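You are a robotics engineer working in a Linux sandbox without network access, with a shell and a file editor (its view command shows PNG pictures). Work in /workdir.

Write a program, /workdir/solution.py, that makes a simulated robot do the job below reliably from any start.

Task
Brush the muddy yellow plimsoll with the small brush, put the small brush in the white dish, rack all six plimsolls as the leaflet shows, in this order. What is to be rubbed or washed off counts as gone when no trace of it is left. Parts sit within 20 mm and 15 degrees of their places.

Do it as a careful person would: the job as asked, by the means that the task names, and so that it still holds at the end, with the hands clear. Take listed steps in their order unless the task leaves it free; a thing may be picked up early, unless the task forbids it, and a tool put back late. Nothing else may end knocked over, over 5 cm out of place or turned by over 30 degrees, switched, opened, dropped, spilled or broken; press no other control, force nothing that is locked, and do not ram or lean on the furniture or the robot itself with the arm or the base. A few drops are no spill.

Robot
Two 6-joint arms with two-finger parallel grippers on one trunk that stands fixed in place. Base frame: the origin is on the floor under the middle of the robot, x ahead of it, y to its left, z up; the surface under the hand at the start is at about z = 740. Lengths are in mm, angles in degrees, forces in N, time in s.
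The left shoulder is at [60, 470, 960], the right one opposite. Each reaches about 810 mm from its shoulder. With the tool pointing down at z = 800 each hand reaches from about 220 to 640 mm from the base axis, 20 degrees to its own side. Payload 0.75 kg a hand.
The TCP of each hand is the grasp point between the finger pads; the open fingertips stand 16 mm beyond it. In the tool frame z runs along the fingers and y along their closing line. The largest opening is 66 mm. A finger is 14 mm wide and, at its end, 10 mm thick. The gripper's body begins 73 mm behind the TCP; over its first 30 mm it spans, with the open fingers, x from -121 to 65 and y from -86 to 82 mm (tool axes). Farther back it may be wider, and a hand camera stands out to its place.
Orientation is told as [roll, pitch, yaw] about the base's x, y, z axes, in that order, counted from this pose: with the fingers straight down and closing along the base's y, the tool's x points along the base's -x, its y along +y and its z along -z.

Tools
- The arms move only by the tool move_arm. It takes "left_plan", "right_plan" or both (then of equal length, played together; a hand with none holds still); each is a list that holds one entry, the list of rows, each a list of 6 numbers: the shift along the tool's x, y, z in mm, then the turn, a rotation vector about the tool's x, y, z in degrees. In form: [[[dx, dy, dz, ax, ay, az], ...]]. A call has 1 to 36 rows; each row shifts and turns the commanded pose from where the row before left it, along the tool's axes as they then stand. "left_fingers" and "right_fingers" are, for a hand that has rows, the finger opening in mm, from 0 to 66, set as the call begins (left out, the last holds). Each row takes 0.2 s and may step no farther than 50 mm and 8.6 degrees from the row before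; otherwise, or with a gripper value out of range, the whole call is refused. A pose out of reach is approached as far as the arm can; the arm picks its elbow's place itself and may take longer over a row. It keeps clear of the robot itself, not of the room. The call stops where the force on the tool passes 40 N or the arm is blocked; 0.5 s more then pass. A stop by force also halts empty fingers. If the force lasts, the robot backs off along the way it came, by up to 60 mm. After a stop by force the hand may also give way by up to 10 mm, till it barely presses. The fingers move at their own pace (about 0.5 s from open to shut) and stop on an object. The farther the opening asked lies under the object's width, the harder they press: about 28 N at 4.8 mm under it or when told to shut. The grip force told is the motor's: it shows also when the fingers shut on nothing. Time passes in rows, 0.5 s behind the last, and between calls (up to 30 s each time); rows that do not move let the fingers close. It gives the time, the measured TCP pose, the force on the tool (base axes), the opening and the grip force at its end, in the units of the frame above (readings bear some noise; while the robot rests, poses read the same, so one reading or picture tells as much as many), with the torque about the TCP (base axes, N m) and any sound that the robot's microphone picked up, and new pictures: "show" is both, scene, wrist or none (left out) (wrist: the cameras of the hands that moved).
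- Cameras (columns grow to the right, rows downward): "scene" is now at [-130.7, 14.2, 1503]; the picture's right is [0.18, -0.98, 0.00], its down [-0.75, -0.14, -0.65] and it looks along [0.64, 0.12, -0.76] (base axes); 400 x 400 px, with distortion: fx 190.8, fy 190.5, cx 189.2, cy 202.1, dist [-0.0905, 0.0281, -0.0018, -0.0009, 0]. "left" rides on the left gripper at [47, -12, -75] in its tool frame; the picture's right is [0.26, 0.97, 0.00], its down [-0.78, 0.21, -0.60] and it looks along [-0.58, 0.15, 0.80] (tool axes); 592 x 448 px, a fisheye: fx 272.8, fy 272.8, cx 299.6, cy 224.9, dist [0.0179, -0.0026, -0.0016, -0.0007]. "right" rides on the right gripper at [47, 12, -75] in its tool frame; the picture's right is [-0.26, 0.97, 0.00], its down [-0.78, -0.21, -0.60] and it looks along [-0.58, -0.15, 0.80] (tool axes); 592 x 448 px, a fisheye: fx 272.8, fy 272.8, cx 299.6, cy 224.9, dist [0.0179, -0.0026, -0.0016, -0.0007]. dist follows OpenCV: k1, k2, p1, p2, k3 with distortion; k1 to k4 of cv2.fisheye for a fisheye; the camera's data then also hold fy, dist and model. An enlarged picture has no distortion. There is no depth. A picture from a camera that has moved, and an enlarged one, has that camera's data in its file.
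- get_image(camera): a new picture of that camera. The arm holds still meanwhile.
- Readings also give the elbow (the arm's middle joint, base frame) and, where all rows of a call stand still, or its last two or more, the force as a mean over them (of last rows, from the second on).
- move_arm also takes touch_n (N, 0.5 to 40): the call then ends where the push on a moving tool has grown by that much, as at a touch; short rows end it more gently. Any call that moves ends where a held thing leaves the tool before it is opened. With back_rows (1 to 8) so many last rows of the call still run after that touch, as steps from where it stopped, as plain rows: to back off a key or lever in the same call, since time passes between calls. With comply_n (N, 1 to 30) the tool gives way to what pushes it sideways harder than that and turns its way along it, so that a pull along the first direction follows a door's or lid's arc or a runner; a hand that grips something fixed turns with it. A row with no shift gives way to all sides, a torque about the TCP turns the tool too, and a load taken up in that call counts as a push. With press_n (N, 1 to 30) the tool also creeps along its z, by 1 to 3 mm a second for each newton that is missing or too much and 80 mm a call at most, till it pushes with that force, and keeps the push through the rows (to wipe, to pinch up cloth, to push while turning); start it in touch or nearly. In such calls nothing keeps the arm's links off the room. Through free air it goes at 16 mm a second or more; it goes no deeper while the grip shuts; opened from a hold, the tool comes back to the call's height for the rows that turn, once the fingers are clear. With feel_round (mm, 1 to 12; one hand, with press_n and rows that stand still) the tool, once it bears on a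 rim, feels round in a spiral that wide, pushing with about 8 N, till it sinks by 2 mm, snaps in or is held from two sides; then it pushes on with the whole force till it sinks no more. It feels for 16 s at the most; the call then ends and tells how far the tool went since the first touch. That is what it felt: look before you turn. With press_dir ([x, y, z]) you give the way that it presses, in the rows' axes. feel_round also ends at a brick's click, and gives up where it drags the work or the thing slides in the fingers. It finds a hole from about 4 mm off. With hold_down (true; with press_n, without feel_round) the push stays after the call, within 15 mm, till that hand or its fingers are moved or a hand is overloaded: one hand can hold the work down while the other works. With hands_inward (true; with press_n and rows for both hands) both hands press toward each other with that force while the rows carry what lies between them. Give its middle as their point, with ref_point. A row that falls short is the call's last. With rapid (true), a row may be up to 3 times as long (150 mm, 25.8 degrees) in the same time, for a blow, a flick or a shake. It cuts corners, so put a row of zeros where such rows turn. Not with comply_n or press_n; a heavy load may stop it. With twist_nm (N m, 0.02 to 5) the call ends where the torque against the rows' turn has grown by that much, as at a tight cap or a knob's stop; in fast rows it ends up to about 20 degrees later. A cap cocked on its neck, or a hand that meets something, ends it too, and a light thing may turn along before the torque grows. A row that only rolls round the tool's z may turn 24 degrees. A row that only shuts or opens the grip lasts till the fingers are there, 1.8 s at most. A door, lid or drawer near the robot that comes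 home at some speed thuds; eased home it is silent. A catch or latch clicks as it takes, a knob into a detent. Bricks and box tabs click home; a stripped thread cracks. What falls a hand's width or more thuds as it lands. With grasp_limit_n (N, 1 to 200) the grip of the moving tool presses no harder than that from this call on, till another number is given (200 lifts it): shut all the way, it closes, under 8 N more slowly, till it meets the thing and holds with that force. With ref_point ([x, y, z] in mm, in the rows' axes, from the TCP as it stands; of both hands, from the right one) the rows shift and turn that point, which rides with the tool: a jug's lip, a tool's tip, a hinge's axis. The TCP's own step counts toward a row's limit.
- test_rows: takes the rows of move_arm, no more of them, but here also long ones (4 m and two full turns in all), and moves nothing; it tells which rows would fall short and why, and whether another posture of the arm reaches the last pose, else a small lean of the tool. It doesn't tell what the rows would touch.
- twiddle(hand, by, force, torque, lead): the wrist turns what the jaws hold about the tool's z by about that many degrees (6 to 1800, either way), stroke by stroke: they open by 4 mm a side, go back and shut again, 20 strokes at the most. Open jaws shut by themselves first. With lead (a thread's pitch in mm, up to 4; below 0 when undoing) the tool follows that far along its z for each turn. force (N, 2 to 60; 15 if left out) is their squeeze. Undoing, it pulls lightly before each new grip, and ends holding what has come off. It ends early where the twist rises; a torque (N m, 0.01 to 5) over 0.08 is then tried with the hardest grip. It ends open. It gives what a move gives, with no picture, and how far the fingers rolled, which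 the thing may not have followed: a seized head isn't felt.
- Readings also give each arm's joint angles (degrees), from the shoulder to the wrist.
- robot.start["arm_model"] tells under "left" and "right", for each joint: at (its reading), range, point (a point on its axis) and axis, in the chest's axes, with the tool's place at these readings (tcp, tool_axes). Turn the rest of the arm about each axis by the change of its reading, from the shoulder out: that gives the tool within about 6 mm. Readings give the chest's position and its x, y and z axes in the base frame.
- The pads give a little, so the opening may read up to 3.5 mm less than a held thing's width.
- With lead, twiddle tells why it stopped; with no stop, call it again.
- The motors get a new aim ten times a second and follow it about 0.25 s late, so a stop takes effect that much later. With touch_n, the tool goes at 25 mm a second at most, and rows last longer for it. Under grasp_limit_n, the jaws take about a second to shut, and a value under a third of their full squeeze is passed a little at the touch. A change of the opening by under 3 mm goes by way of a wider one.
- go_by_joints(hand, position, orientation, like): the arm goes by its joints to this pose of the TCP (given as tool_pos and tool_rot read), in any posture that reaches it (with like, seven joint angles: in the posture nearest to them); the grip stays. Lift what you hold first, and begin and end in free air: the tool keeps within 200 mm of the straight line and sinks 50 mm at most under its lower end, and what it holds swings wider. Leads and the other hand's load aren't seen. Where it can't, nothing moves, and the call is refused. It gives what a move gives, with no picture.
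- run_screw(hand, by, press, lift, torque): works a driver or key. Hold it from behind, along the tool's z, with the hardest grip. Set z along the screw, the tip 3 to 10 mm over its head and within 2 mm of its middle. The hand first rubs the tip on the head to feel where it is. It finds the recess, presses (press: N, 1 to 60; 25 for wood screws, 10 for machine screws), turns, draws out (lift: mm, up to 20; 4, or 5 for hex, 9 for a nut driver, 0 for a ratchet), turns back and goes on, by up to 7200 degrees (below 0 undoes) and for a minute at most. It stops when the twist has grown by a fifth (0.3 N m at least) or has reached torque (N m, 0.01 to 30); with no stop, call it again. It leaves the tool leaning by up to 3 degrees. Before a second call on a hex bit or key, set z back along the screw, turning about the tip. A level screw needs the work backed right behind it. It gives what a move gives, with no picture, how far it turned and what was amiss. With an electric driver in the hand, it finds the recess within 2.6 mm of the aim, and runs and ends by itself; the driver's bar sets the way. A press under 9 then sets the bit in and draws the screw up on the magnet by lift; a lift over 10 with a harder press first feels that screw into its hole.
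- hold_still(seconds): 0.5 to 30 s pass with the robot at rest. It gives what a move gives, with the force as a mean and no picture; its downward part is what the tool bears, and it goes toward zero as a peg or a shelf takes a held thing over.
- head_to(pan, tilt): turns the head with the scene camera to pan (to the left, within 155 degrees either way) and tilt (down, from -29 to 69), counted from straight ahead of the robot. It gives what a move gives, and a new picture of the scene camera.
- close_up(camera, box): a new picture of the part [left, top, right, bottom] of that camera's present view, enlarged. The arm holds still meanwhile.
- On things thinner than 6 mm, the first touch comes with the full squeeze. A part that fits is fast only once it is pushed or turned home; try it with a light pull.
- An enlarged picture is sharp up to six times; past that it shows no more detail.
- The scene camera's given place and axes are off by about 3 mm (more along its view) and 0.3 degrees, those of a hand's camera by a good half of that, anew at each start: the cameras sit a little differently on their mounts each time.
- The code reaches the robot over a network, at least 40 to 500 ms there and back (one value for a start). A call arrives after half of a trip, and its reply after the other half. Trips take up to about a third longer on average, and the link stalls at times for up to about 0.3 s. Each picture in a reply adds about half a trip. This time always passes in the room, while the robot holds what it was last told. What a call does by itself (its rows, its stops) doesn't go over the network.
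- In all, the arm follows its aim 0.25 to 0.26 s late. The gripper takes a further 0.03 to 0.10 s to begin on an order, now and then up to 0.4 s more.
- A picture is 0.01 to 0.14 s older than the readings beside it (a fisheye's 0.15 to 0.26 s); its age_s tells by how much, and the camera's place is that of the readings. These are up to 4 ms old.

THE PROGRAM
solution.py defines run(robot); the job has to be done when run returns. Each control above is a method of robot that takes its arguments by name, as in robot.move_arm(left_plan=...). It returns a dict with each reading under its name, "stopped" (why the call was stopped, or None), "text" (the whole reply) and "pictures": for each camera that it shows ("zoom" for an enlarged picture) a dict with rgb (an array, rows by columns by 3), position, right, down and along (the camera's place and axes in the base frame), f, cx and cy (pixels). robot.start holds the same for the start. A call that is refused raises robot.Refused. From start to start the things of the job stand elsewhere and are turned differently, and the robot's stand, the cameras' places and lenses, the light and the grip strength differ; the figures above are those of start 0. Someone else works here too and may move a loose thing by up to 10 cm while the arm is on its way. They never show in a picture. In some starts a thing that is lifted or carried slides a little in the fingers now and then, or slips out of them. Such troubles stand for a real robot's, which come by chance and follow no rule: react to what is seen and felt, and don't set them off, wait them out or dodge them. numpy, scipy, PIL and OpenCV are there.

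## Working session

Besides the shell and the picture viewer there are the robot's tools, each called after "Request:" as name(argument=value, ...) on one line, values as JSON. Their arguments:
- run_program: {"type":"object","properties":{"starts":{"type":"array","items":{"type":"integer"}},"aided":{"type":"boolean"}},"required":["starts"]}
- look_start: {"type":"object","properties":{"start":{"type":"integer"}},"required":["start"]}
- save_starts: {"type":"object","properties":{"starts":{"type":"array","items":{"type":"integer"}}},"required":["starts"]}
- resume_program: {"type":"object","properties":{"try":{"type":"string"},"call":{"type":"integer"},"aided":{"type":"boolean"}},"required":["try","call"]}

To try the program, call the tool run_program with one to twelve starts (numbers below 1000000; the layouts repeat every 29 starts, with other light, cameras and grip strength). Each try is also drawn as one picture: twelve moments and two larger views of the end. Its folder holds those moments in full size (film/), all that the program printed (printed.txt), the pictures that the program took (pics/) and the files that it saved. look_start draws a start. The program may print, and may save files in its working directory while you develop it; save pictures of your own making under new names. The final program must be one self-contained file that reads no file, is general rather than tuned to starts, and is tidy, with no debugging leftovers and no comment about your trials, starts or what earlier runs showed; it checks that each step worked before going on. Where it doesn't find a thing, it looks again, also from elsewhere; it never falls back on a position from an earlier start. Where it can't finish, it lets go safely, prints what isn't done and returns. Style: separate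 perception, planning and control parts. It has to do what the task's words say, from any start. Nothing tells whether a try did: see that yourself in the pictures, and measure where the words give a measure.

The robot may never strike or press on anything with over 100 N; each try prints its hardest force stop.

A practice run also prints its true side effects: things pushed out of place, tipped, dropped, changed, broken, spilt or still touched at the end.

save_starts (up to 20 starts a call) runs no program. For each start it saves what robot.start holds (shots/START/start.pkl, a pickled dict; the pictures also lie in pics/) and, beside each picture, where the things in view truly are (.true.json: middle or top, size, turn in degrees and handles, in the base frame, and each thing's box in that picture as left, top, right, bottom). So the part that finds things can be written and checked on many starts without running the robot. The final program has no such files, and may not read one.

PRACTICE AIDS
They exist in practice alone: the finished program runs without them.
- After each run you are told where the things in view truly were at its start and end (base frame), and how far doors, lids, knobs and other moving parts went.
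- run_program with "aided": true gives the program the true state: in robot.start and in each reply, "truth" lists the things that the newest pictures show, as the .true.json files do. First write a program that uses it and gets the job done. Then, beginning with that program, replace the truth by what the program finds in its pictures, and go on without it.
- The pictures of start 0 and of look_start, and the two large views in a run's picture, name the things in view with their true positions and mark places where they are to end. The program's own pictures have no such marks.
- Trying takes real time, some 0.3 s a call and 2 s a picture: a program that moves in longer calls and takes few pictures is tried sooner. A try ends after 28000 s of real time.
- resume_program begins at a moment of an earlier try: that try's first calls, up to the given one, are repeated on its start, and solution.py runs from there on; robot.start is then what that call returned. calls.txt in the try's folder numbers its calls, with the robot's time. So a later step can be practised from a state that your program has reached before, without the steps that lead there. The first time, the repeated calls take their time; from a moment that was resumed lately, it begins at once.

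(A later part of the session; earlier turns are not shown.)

```bash
cd /workdir && wc -l src/*.py && cat src/p4b_pushing.py
```

```text
   223 src/p1_geometry.py
   265 src/p2_shapes.py
   501 src/p3_perception.py
   431 src/p4a_planning.py
   301 src/p4b_pushing.py
   427 src/p5_control.py
   215 src/p6_job.py
  2363 total

# =============================================================================
# Planning: pushing a thing to where the fingers have room to take it
# =============================================================================

class Chart:
    """Distances to the obstacles on a lattice round a spot on the table, to try many positions at once."""

    CELL, SPAN, MARGIN, LEVELS, FAR, ARM = 2.0, 78, 110, 130, 14.0, 590.0

    def __init__(self, frame, parts):
        """The rack is fixed and takes no harm from a graze, so it counts as a little thinner."""
        self.frame = frame
        across = np.arange(-self.SPAN - self.MARGIN, self.SPAN + self.MARGIN + 1, dtype=np.float32) * self.CELL
        axes = across, across, np.arange(self.LEVELS, dtype=np.float32) * self.CELL
        field = np.full([len(axis) for axis in axes], self.FAR, np.float32)
        for pose, solid in parts:
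            corners = carry(inverse(frame) @ pose, solid.corners)
            cut = tuple(slice(*np.searchsorted(axis, (low - self.FAR, high + self.FAR)))
                        for axis, low, high in zip(axes, corners.min(0), corners.max(0)))
            x, y, z = np.ix_(*(axis[part] for axis, part in zip(axes, cut)))
            faces = (solid.faces @ inverse(pose) @ frame + (0, 0, 0, 2 * (solid in RACK.solids))).astype(np.float32)
            field[cut] = np.minimum(field[cut], reduce(np.maximum, (a * x + b * y + d + c * z for a, b, c, d in faces)))
        self.field = np.ascontiguousarray(np.moveaxis(field.clip(-self.FAR) * 4, 2, 0).round(), np.int8)
        self.from_above = np.minimum.accumulate(self.field[::-1])[::-1]
        self.stations = np.stack(np.meshgrid(*[across[self.MARGIN:-self.MARGIN]] * 2, [0], indexing="ij"), -1)[:, :, 0]

    def room(self, points, field, every=1):
        """The clearance of the points, when shifted to each station, or to every few."""
        x, y, z = np.round(points / self.CELL).astype(int).T
        inside = (np.maximum(abs(x), abs(y)) <= self.MARGIN) & (z < self.LEVELS)
        windows = sliding_window_view(field, self.stations.shape[:2], axis=(1, 2))[..., ::every, ::every]
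        return windows[z[inside].clip(0), x[inside] + self.MARGIN, y[inside] + self.MARGIN].min(0) / np.float32(4)

    def spare_reach(self, tool, every=1):
        """By how much the nearer arm is long enough for a tool pose, when shifted to each station."""
        wrist = carry(raised(tool, HOVER / 2), (0, 0, -WRIST_TO_TCP))
        shoulders = carry(inverse(self.frame), [SHOULDER[hand][:3, 3] for hand in HANDS]) - wrist
        x, y = self.stations[::every, :1, X], self.stations[:1, ::every, Y]
        return self.ARM - np.sqrt(np.minimum(*((x - a) ** 2 + (y - b) ** 2 + c ** 2 for a, b, c in shoulders)))

    def cells(self, at):
        return tuple(np.clip(np.round(part / self.CELL).astype(int) + self.SPAN, 0, 2 * self.SPAN)
                     for part in (at.real, at.imag))


class Slider:
    """How a flat-lying thing gives way to fingers. Points of the plane are complex, angles in radians."""

    FRICTION, SPAN = 0.15, 240

    def __init__(self, shape):
        sides, bounds = compass(24) @ (1, 1j), (shape.skin[:, :2] @ compass(24).T).max(0)
        heights = grid(*[range(-self.SPAN, self.SPAN + 1)] * 2) @ compass(24).T - bounds
        self.distances, self.normals = heights.max(1), sides[heights.argmax(1)]
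        self.gyration = 0.75 * bounds.max()

    def cells(self, points):
        x, y = (np.clip(part + self.SPAN + 0.5, 0, 2 * self.SPAN).astype(int) for part in (points.real, points.imag))
        return x * (2 * self.SPAN + 1) + y

    def apart(self, points, angle):
        """How far from the thing, which is turned by an angle, the nearest of each row of points is."""
        return self.distances[self.cells(points / np.exp(1j * angle))].min(-1)

    def yielded(self, outline, way, at, angle):
        """The thing's position and angle once it is out of the way of a finger that has gone some way."""
        spin = np.exp(1j * angle)
        points = (outline - at[..., None]) / spin[..., None]
        point = np.take_along_axis(points, self.distances[self.cells(points)].argmin(-1)[..., None], -1)[..., 0]
        lever, inward, way = 1j * point, -self.normals[self.cells(point)], way / spin
        force = (way - lever * (way * lever.conj()).real / (self.gyration ** 2 + abs(lever) ** 2)) / inward
        force = inward * (1 + 1j * np.clip(force.imag / np.maximum(force.real, 1e-3), -self.FRICTION, self.FRICTION))
        turning = (force * lever.conj()).real / self.gyration ** 2
        depth = np.maximum(-self.distances[self.cells(point)], 0)
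        amount = depth / np.maximum(((force + lever * turning) / inward).real, 0.4)
        return at + force * amount * spin, angle + turning * amount


@dataclass
class Push:
    """The tool comes down at `start` and goes straight to `end`; the thing should then be at `outcome`."""
    hand: str
    opening: float
    start: Place
    end: Place
    outcome: Place
    prospect: float     # what it will still cost, after that, to take the thing


class PushPlanner:
    """Maps what it costs to push a thing clear from each pose near its own, and chooses pushes by that map."""

    TURNS, STEP, COARSE, TIP_Z, TOUCH_Z = 36, 3.0, 3, 15.0, 30.0
    WAYS = np.array([1, 1j, -1, -1j])
    STRIDES = (2, 3, 4, 6, 8, 11)       # the lengths of the map's pushes, in its cells
    ERRORS = np.array([0, 3j, -3j])     # of the fingers' place, to either side of their way
    LOST = 250.0

    def __init__(self, planner, name):
        world = planner.world
        self.planner, self.name, self.shape = planner, name, world.things[name].shape
        self.random, self.slider = np.random.default_rng(len(planner.setbacks)), Slider(self.shape)
        frame = flat(*world.pose(name)[:2, 3], TABLE_Z, yaw_of(world.pose("rack")))
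        self.chart, self.origin = Chart(frame, planner.solids([name])), inverse(world.pose("rack")) @ frame
        self.cell = self.COARSE * self.chart.CELL
        self.map_attitudes()
        self.map_prospects(world.ground)

    def state(self):
        """The thing's position and angle in the chart."""
        world = self.planner.world
        pose = inverse(world.pose("rack") @ self.origin) @ world.pose(self.name)
        return pose[:2, 3] @ (1, 1j), np.radians(yaw_of(pose))

    def holds_good(self):
        return self.planner.world.things[self.name].shape is self.shape and abs(self.state()[0]) < 80

    @staticmethod
    def outline(points, count=12):
        """So many points evenly round some points of the plane; far away if there are none."""
        if not len(points):
            return np.full(count, 1e4 + 0j)
        ring = points[np.argmax(points @ compass(16).T, 0)[np.r_[:16, 0]]] @ (1, 1j)
        along = np.r_[0, np.cumsum(abs(np.diff(ring)))]
        return np.interp(np.arange(count) * along[-1] / count, along, ring)

    def map_attitudes(self):
        """Ways to hold the hand: where each can be, and the outlines of its fingers at the thing's height.

        Coming down, a finger's flank may glance off an edge, but its end would land on it and needs more room.
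        """
        self.attitudes, tips, rooms = [], [], []
        leans = [(a, b) for a, b in grid(*[range(-45, 46, 15)] * 2) if a * b == 0 or abs(a) <= 30 and -30 <= b < 0]
        for lean, yaw, opening in itertools.product(leans, (0, 90, 180, 270), (0, 20, 57)):
            tool = turn(Y, lean[1]) @ turn(X, lean[0]) @ turn(Z, yaw) @ POINTING_DOWN
            tool = raised(tool, self.TIP_Z - carry(tool, finger_points(opening))[:, Z].min())
            points, ends = carry(tool, hand_points(opening)), hand_points(opening)[:, Z] > 8
            fingers = np.split(carry(tool, finger_points(opening)), 2)
            grazes = any(abs(finger[:, Z].min() - self.TOUCH_Z) < 6 for finger in fingers)
            within = self.chart.spare_reach(tool) > 0
            within[[0, -1]] = within[:, [0, -1]] = False
            if within.any() and not grazes and carry(tool, BODY_SKIN)[:, Z].min() > 52:
                self.attitudes.append((tool, opening))
                above, landing, beside = (self.chart.room(points, self.chart.from_above),
                                          self.chart.room(points[ends], self.chart.from_above) - 2.5,
                                          self.chart.room(points, self.chart.field))
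                rooms.append(np.where(within, [np.minimum(above, landing), beside], 0))
                tips.append([self.outline(finger[finger[:, Z] < self.TOUCH_Z, :2]) for finger in fingers])
        self.tips, (self.room_above, self.room_beside) = np.array(tips), np.moveaxis(rooms, 1, 0)

    def cost(self, room, length):
        """Of a push so long, in which the hand has so much room."""
        return np.where(room > 2, 8 + length / 12 + np.maximum(8 - room, 0) ** 2 / 3, self.LOST)

    def closing_in(self, attitude, start, ways, angle):
        """Of hands placed about the thing, those that are just clear of it, each with the ways that lead to it."""
        tips = self.tips[attitude].reshape(len(start), -1) + start[:, None]
        clear = self.slider.apart(tips, angle)
        near = np.flatnonzero((clear > 3.5) & (clear < 3.5 + self.cell))
        k, way = np.nonzero(self.slider.apart(tips[near, None] + 8 * ways[:, None], angle) < clear[near, None] - 3)
        return attitude[near[k]], start[near[k]], way

    def advanced(self, attitude, hand, way, at, angle):
        """The thing's position and angle once the hand has gone one more step."""
        for finger in (0, 1):
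            at, angle = self.slider.yielded(self.tips[attitude, finger] + hand[..., None], way, at, angle)
        return at, angle

    def shifted(self, maps, margin, fill):
        """Windows on maps: entry [..., i, j] is a map as seen i - margin and j - margin cells further on."""
        padded = np.pad(maps, [(0, 0)] * (maps.ndim - 2) + [(margin, margin)] * 2, constant_values=fill)
        return sliding_window_view(padded, maps.shape[-2:], axis=(-2, -1))

    def map_runs(self):
        """For each stride, way and attitude: the cost of a push that begins in each cell."""
        runs = np.zeros((len(self.STRIDES), 4, *self.room_above[:, ::self.COARSE, ::self.COARSE].shape), np.uint8)
        for k, way in enumerate(self.WAYS):
            room = self.room_above
            for far in range(1, self.STRIDES[-1] * self.COARSE + 1):
                room = np.minimum(room, np.roll(self.room_beside, -far * int(way.real + way.imag), 1 + k % 2))
                if far / self.COARSE in self.STRIDES:
                    best = ndimage.maximum_filter1d(room, self.COARSE, 2 - k % 2)[:, ::self.COARSE, ::self.COARSE]
                    runs[self.STRIDES.index(far / self.COARSE), k] = self.cost(best, far * self.chart.CELL)
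        return runs

    def moves(self, angle, runs, margin):
        """The steps (turns and cells) that pushes give the thing at an angle, and their cost in each cell."""
        spots = grid(*[np.arange(-margin, margin + 1) * self.cell] * 2) @ (1, 1j)
        spots = spots[self.slider.apart(spots[:, None], angle) < 56]
        attitude, start = np.repeat(np.arange(len(self.tips)), len(spots)), np.tile(spots, len(self.tips))
        attitude, start, way = self.closing_in(attitude, start, self.WAYS, angle)
        at, turned, pushes = 0 * start, np.full(len(start), angle), []
        for far in np.arange(1, self.STRIDES[-1] * self.cell / self.STEP + 1) * self.STEP:
            at, turned = self.advanced(attitude, start + far * self.WAYS[way], self.WAYS[way], at, turned)
            if far / self.cell in self.STRIDES:
                pushes.append(np.c_[(turned - angle) * self.TURNS / (2 * np.pi), at.real / self.cell,
                                    at.imag / self.cell, 0 * way + self.STRIDES.index(far / self.cell), way, attitude,
                                    start.real / self.cell + margin, start.imag / self.cell + margin])
        pushes = np.vstack(pushes).round().astype(int)
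        pushes = pushes[pushes[:, :3].any(1)]
        pushes = pushes[np.lexsort(pushes[:, :3].T)]
        groups = np.split(pushes, np.flatnonzero(np.diff(pushes[:, :3], axis=0).any(1)) + 1)
        return (np.array([group[0, :3] for group in groups]),
                np.array([runs[tuple(group[:, 3:].T)].min(0) for group in groups]))

    def map_taking(self):
        """For each turn and cell: the cost of taking the thing there."""
        chart, points, costs = self.chart, hand_points(self.shape.width + PLAY), []
        grasps = grasps_of(self.shape, (0, -25, 25))
        for yaw in np.arange(self.TURNS) * 360 / self.TURNS:
            least = self.LOST
            for cost, grasp in grasps:
                tool = turn(Z, yaw) @ grasp
                room = chart.room(carry(tool, points), chart.from_above, self.COARSE)
                spare = chart.spare_reach(tool, self.COARSE)
                effort = 2 * (cost + chart.FAR - room) + np.maximum(30 - spare, 0) / 3
                least = np.minimum(least, np.where((spare > 0) & (room > 6), effort, self.LOST))
            costs.append(least)
        return np.array(costs, np.float32)

    def map_prospects(self, ground, margin=19):
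        """Value iteration over the thing's poses; the blur stands for the chance in each push's outcome."""
        chart, angles = self.chart, np.arange(self.TURNS) * 2 * np.pi / self.TURNS
        on_table = ground.distance(carry(chart.frame, chart.stations)) < 15
        self.fits = np.array([np.where(on_table, chart.room(carry(turn(Z, yaw), self.shape.skin), chart.field), -9)
                              for yaw in np.degrees(angles)])
        blocked = self.fits[:, ::self.COARSE, ::self.COARSE] < -1
        runs, in_the_way = self.shifted(self.map_runs(), margin, self.LOST), self.shifted(blocked, margin, True)
        moves = []
        for k, angle in enumerate(angles):
            steps, costs = self.moves(angle, runs, margin)
            *_, end = way = [tuple((((k, margin, margin) + (steps * part).round().astype(int)) % (self.TURNS, 99, 99)).T)
                             for part in (0.33, 0.67, 1)]
            moves.append((end, np.where(np.any([in_the_way[cells] for cells in way], 0), np.uint8(self.LOST), costs)))
        prospect = taking = self.map_taking()
        for _ in range(14):
            prospect = np.where(blocked, ndimage.minimum_filter(np.where(blocked, self.LOST, prospect), 3) + 15, prospect)
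            self.prospect = ndimage.gaussian_filter(prospect.clip(0, self.LOST), 0.6, mode=("wrap", "nearest", "nearest"))
            ahead = self.shifted(self.prospect, margin, self.LOST)
            prospect = np.minimum(taking, [(ahead[end] + costs).min(0) for end, costs in moves])

    def look_up(self, at, angle):
        """The thing's clearance and its prospect at some poses."""
        turns, middle = angle * self.TURNS / (2 * np.pi), self.chart.SPAN / self.COARSE
        return (self.fits[(np.round(turns).astype(int) % self.TURNS, *self.chart.cells(at))],
                ndimage.map_coordinates(self.prospect, [turns, at.real / self.cell + middle, at.imag / self.cell + middle],
                                        order=1, mode="grid-wrap"))

    def some(self, room, count):
        """Indices of so many at random; rather those with little room, which are the rarer."""
        return np.argsort(self.random.random(len(room)) * room ** 2)[:count]

    def sample(self, origin, angle, count=12000):
        """Pushes that the hand has room to begin: attitude, start and way."""
        stations, ways = self.chart.stations @ (1, 1j, 0), compass(16) @ (1, 1j)
        attitude, x, y = np.nonzero((self.room_above > 2) & (self.slider.apart(stations[..., None] - origin, angle) < 56))
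        keep = self.some(self.room_above[attitude, x, y], 15 * count)
        attitude, start, way = self.closing_in(attitude[keep], stations[x[keep], y[keep]] - origin, ways, angle)
        start, way = start + origin, ways[way]
        room = np.minimum(self.room_above[(attitude, *self.chart.cells(start))],
                          self.room_beside[(attitude, *self.chart.cells(start + 12 * way))])
        keep = np.flatnonzero(room > 2)
        keep = keep[self.some(room[keep], count)]
        return attitude[keep], start[keep], way[keep]

    def outcomes(self, origin, turned):
        """Rows of: cost, prospect, attitude, the hand's start and end, the thing's position and angle.

        Each push is also tried with the fingers a little off, and its prospect is the mean of those tries.
        """
        attitude, start, way = self.sample(origin, turned)
        at, angle = (np.full((len(start), len(self.ERRORS)), value) for value in (origin, turned))
        fits, prospect = self.look_up(at, angle)
        room, least, rows = self.room_above[(attitude, *self.chart.cells(start))], min(fits.min(initial=2) - 1, 0.5), []
        for length in self.STEP * np.arange(1, 29):
            hand = start + way * length
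            at, angle = self.advanced(attitude[:, None], hand[:, None] + way[:, None] * self.ERRORS, way[:, None], at, angle)
            room = np.minimum(room, self.room_beside[(attitude, *self.chart.cells(hand))])
            fits, ahead = self.look_up(at, angle)
            prospect = np.where(fits > least, ahead, prospect)
            moved = abs(at[:, 0] - origin) + abs(angle[:, 0] - turned) * self.slider.gyration
            alive = (room > 2) & (fits[:, 0] > least)
            rows.append(np.c_[self.cost(room, length), prospect.mean(1), attitude, start, hand, at[:, 0], angle[:, 0]][
                alive & (moved > 6)])
            attitude, start, way, at, angle, room, prospect = (
                values[alive] for values in (attitude, start, way, at, angle, room, prospect))
        return np.vstack(rows)

    def plan(self):
        """The most promising push that an arm can make; None if no push leads anywhere."""
        world, rows = self.planner.world, self.outcomes(*self.state())
        for _, prospect, attitude, start, end, at, angle in rows[np.argsort(rows[:, :2].real.sum(1))][:6000]:
            tool, opening = self.attitudes[int(attitude.real)]
            places = [Place("rack", self.origin @ shift(point.real, point.imag) @ pose)
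                      for point, pose in ((start, tool), (end, tool), (at, turn(Z, np.degrees(angle.real))))]
            strain, hand = min((sum(self.planner.strain(hand, place.where(world)) for place in places[:2]), hand)
                               for hand in HANDS)
            if np.isfinite(strain) and prospect.real < self.LOST - 20:
                return Push(hand, opening, *places, prospect.real)
        return None
```

```bash
cd /workdir && cat dev/t36.py && cat src/p6_job.py
```

```text
# closed loop with noise
exec(open('/workdir/dev/harness.py').read())
import types
src=open('/workdir/dev/t10.py').read()
exec(src[src.index('def draw'):src.index('ims=[]')])
def execute(pp,p,rng,sd):
    w=pp.planner.world;fr=w.pose('rack')@pp.origin; back=inverse(fr); s,e=back@p.start,back@p.end
    k=[i for i,(t,o) in enumerate(pp.attitudes) if o==p.opening and abs(t[2,3]-s[2,3])<.1 and abs(t[:3,:3]-s[:3,:3]).max()<1e-3][0]
    a=s[0,3]+1j*s[1,3];bb=e[0,3]+1j*e[1,3];err=(rng.normal(size=2)@(1,1j))*sd
    way=np.array([(bb-a)/abs(bb-a)]);at,an=(np.array([x]) for x in pp.state())
    sl=Slider(pp.shape);sl.FRICTION=rng.uniform(0,.35);sl.gyration*=rng.uniform(.85,1.1);least=min(pp.look_up(at,an)[0][0],0)
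    FEET=[(carry(back@w.pose('rack'),np.c_[compass(16)*13.5+(x,y),np.zeros(16)])[:,:2]@(1,1j)) for x in (-74,74) for y in (-255.3,255.3)]
    for h in np.linspace(a,bb,int(abs(bb-a)))+err:
        at0,an0=at,an
        for f in (0,1): at,an=sl.yielded(pp.tips[k,f][None]+h,way,at,an)
        if pp.look_up(at,an)[0][0]<least+3:
            for it in range(12):
                for ob in FEET+[pp.tips[k,0]+h,pp.tips[k,1]+h]: at,an=sl.yielded(ob[None],(at-ob.mean())/abs(at-ob.mean()),at,an)
            if pp.look_up(at,an)[0][0]<least-3: at,an=at0,an0;print('    jam');break
    return fr@flat(at[0].real,at[0].imag,0,np.degrees(an[0]))
ims=[];rng=np.random.default_rng(int(sys.argv[2]))
for a in sys.argv[3:]:
    s=int(a.rstrip('ybm'))
    name={'y':'right yellow plimsoll','b':'right blue plimsoll','m':'left yellow plimsoll'}.get(a[-1],'brush')
    w,pl=make(s);pose0=w.pose(name);pp=None
    if 'n' in sys.argv[1]: [w.forget(n) for n in PLIMSOLLS if n!=name]
    for k in range(20):
        c=pl.taking(name,pl.options(name)).min()
        if c<5: break
        t0=time.time();pp=pp if pp and pp.holds_good() else PushPlanner(pl,name);t1=time.time();P=pp.plan()
        p=P and types.SimpleNamespace(hand=P.hand,opening=P.opening,start=P.start.where(w),end=P.end.where(w),outcome=P.outcome.where(w))
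        print(f'  {a} {k} prospect {pp.look_up(*[np.array([x]) for x in pp.state()])[1][0]:.0f} -> {P and round(P.prospect)} times {t1-t0:.0f} {time.time()-t1:.0f}',end=' ',flush=True)
        cl=None if P and P.prospect<50 else pl.clearing_leg(name)
        if cl: pp=None;print('    clear',cl[0],cl[1].hand,cl[1].place.where(w)[:2,3]);w.put(cl[0],SHAPES[cl[0]],cl[1].place.where(w),w.FOUND);continue
        im=draw(w,name,p,pose0);cv2.putText(im,f'{a} {k} '+(f'{p.hand} o{p.opening} z{(p.start[:3,2]).round(2)}' if p else ''),(3,14),0,.45,(0,0,0));ims.append(cv2.resize(im,None,fx=.55,fy=.55,interpolation=cv2.INTER_AREA))
        if not p: break
        ob=pl.obstacles([name]);Q=np.vstack([FINGERS[sd].skin(3)+(0,sd*p.opening/2,0) for sd in (1,-1)]+[BODY_SKIN])
        print(f"room down {min(ob.distance(raised(p.start,h),Q) for h in range(0,70,2)):.1f} along {min(ob.distance(blend(p.start,p.end,h),Q) for h in np.linspace(0,1,20)):.1f}",flush=True)
        w.put(name,SHAPES[name],execute(pp,p,rng,2.0),w.FOUND)
    print(a,'pushes',k,'taking',round(c,1),flush=True)
    save(sys.argv[1],tile(ims,7))

# =============================================================================
# The job
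# =============================================================================

GOALS = {"brush": [Place("dish", flat(0, 0, DISH_FLOOR, yaw)) for yaw in (0, 180)],
         **{name: [Place("rack", RACK.place_of(shoe))] for name, shoe in PLIMSOLLS.items()}}


class Job:
    def __init__(self, robot):
        self.robot, self.world = robot, World()
        self.planner = Planner(self.world)
        self.motion = Motion(robot, self.world, self.planner)
        self.lookout = Lookout(robot, self.world, self.planner, self.motion)
        self.handling = Handling(self.world, self.planner, self.motion, self.lookout)
        self.calibrated, self.muddy, self.brushing = set(), None, Brushing()

    def steps(self):
        return ([("find everything", self.take_stock), ("brush the muddy plimsoll", self.brush_shoe),
                 ("put the brush in the dish", partial(self.put_away, "brush"))]
                + [(f"rack the {colour} plimsolls", partial(self.rack_pair, colour)) for colour in COLOURS]
                + [("see that all is in its place", self.look_over)])

    def persist(self, step, tries=12):
        """Do a step; after trouble, take stock and go on with it, unless the same trouble keeps coming."""
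        troubles = []
        while len(troubles) < tries and not (len(troubles) >= 4 and len(set(troubles[-4:])) == 1):
            try:
                if troubles:
                    self.recover()
                step()
                return True
            except (Trouble, self.robot.Refused) as trouble:
                print("trouble:", trouble)
                troubles.append(str(trouble))
        return False

    def recover(self):
        for hand in HANDS:
            self.planner.setbacks.append((hand, self.world.tool(hand)))
            self.handling.withdraw(hand)
        self.take_stock()

    def take_stock(self):
        """Know where everything is, and stand up what has tipped over."""
        for _ in range(4):
            self.find_all()
            tipped = [name for name, thing in self.world.things.items()
                      if isinstance(thing.shape, Tipped) and not self.in_place(name)]
            if not tipped:
                return
            self.stand_up(tipped[0])
        raise Trouble(f"the {tipped[0]} does not stay upright")

    def find_all(self):
        """Find the things that aren't known, and the arms' errors."""
        for hand in HANDS:
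            if not self.world.held_by(hand):
                self.motion.arms[hand].opening = FULLY_OPEN
            self.motion.park(hand)
        self.lookout.survey()
        if "rack" in self.lookout.missing():
            raise Trouble("the rack was not found")
        for hand in sorted(set(HANDS) - self.calibrated):
            self.motion.park(other(hand))
            self.lookout.calibrate(hand)
            self.calibrated.add(hand)
        if set(self.lookout.missing()) - {"leaflet"}:
            self.empty_hands()
            self.lookout.roam(HANDS)
        if self.world.ground is None:
            self.world.note_ground()

    def empty_hands(self):
        for hand in HANDS:
            self.handling.set_aside(hand)

    def make_room(self, name):
        """Push a thing, if need be, to where the fingers get round it; shoes that hinder that go first."""
        pusher = None
        for _ in range(20):
            if self.planner.taking(name, self.planner.options(name)).min() < 5:
                return
            pusher = pusher if pusher and pusher.holds_good() else PushPlanner(self.planner, name)
            push = pusher.plan()
            clearing = None if push and push.prospect < 50 else self.planner.clearing_leg(name)
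            if clearing:
                pusher, (shoe, leg) = None, clearing
                self.take(shoe, leg)
                self.handling.place(leg.hand, shoe, leg.place)
            elif push:
                self.motion.park(other(push.hand))
                self.handling.push(name, push)
            else:
                return

    def take(self, name, leg):
        """Get a thing into the hand that is to carry it along a leg."""
        if leg.hand is None:
            raise Trouble(f"no way was found to move the {name}")
        self.motion.park(other(leg.hand))
        if not self.world.held_by(leg.hand):
            self.handling.pick(leg.hand, name, leg.grasp)

    def stand_up(self, name):
        self.empty_hands()
        self.make_room(name)
        if isinstance(self.world.things[name].shape, Tipped):
            leg = self.planner.righting_leg(name)
            self.take(name, leg)
            self.handling.roll_up(leg.hand, name, leg.place)

    def fetch(self, name, goals):
        """Get a thing into a hand that can bring it to one of the goals; returns that last leg."""
        for _ in range(4):
            self.make_room(name)
            if isinstance(self.world.things[name].shape, Tipped):
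                raise Trouble(f"the {name} lies on its side")
            leg = self.planner.next_leg(name, goals())
            self.take(name, leg)
            if leg.final:
                return leg
            self.handling.place(leg.hand, name, leg.place)
        raise Trouble(f"the {name} gets no nearer to its place")

    def move(self, name, goals):
        leg = self.fetch(name, lambda: goals)
        self.handling.place(leg.hand, name, leg.place)

    def fetch_brush(self):
        """Get the brush into a hand that can brush with it, moving the shoe first if that is easier."""
        places = partial(self.planner.brushing_places, self.muddy)
        if self.world.things["brush"].hand:
            leg = self.planner.straight_leg("brush", self.planner.options("brush")[:1], 0, places(), HARDLY)
            if leg.hand:
                return leg
        self.empty_hands()
        self.make_room("brush")
        stop = self.planner.brushing_stop(self.muddy)
        if stop:
            self.move(self.muddy, [stop])
        return self.fetch("brush", places)

    def brush_shoe(self):
        """Brush the toe a few strokes at a time, and look at it after each touch."""
        brushing = self.brushing
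        if self.muddy is None:
            yellow = [name for name, shoe in PLIMSOLLS.items() if shoe.colour == "yellow"]
            self.muddy = max(yellow, key=self.lookout.mud_from_head)
        while not brushing.done():
            if brushing.touches > 24:
                raise Trouble("mud still shows on the plimsoll")
            leg = self.fetch_brush()
            if brushing.mud is None:
                self.motion.travel(leg.hand, raised(self.handling.tool_for("brush", leg.place), HOVER))
                brushing.mud = self.lookout.mud(leg.hand, self.muddy)
            before = self.world.pose(self.muddy)
            self.handling.scrub(leg.hand, leg.place, brushing.depth)
            brushing.note(self.lookout.mud(leg.hand, self.muddy), toe_shift(before, self.world.pose(self.muddy)))

    def in_place(self, name):
        """Whether the brushing is done and the brush lies within the dish, or a shoe stands in its place."""
        world, thing = self.world, self.world.things[name]
        if thing.hand:
            return False
        if name == "brush":
            outline = carry(inverse(world.pose("dish")) @ world.pose(name), thing.shape.skin) * (1, 1, 0)
            return self.brushing.done() and DISH.solids[0].distance(outline + (0, 0, 8)).max() < -3
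        far, turned = gap(GOALS[name][0].where(world), world.pose(name))
        return thing.shape is SHAPES[name] and far < 12 and turned < 10

    def put_away(self, name):
        if not self.in_place(name):
            self.move(name, GOALS[name])
        if not self.in_place(name):
            raise Trouble(f"the {name} has not stayed in its place")

    def rack_pair(self, colour):
        """Rack the two shoes of a colour: first one that is held, else the one nearer to its place."""
        def way(name):
            far = gap(GOALS[name][0].where(self.world), self.world.pose(name))[0]
            return 0 if self.world.things[name].hand else far

        for name in sorted((name for name, shoe in PLIMSOLLS.items() if shoe.colour == colour), key=way):
            self.put_away(name)

    def look_over(self):
        """With the hands clear, see that everything is in its place, and put back what isn't."""
        for _ in range(3):
            self.take_stock()
            astray = sorted((name for name in GOALS if not self.in_place(name)),
                            key=lambda name: not self.world.things[name].hand)
            if not astray:
                return
            for name in astray:
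                self.put_away(name)
        raise Trouble("things do not stay in their places")

    def give_up(self):
        """Set down whatever is held, and take the hands out of the way."""
        for hand in HANDS:
            self.persist(partial(self.handling.set_aside, hand), 2)
            self.persist(partial(self.motion.park, hand), 2)


def run(robot):
    job = Job(robot)
    steps = job.steps()
    for done, (title, step) in enumerate(steps):
        if not job.persist(step):
            job.give_up()
            print("Not done:", "; ".join(title for title, _ in steps[done:]))
            return
    print("The job is done.")
```

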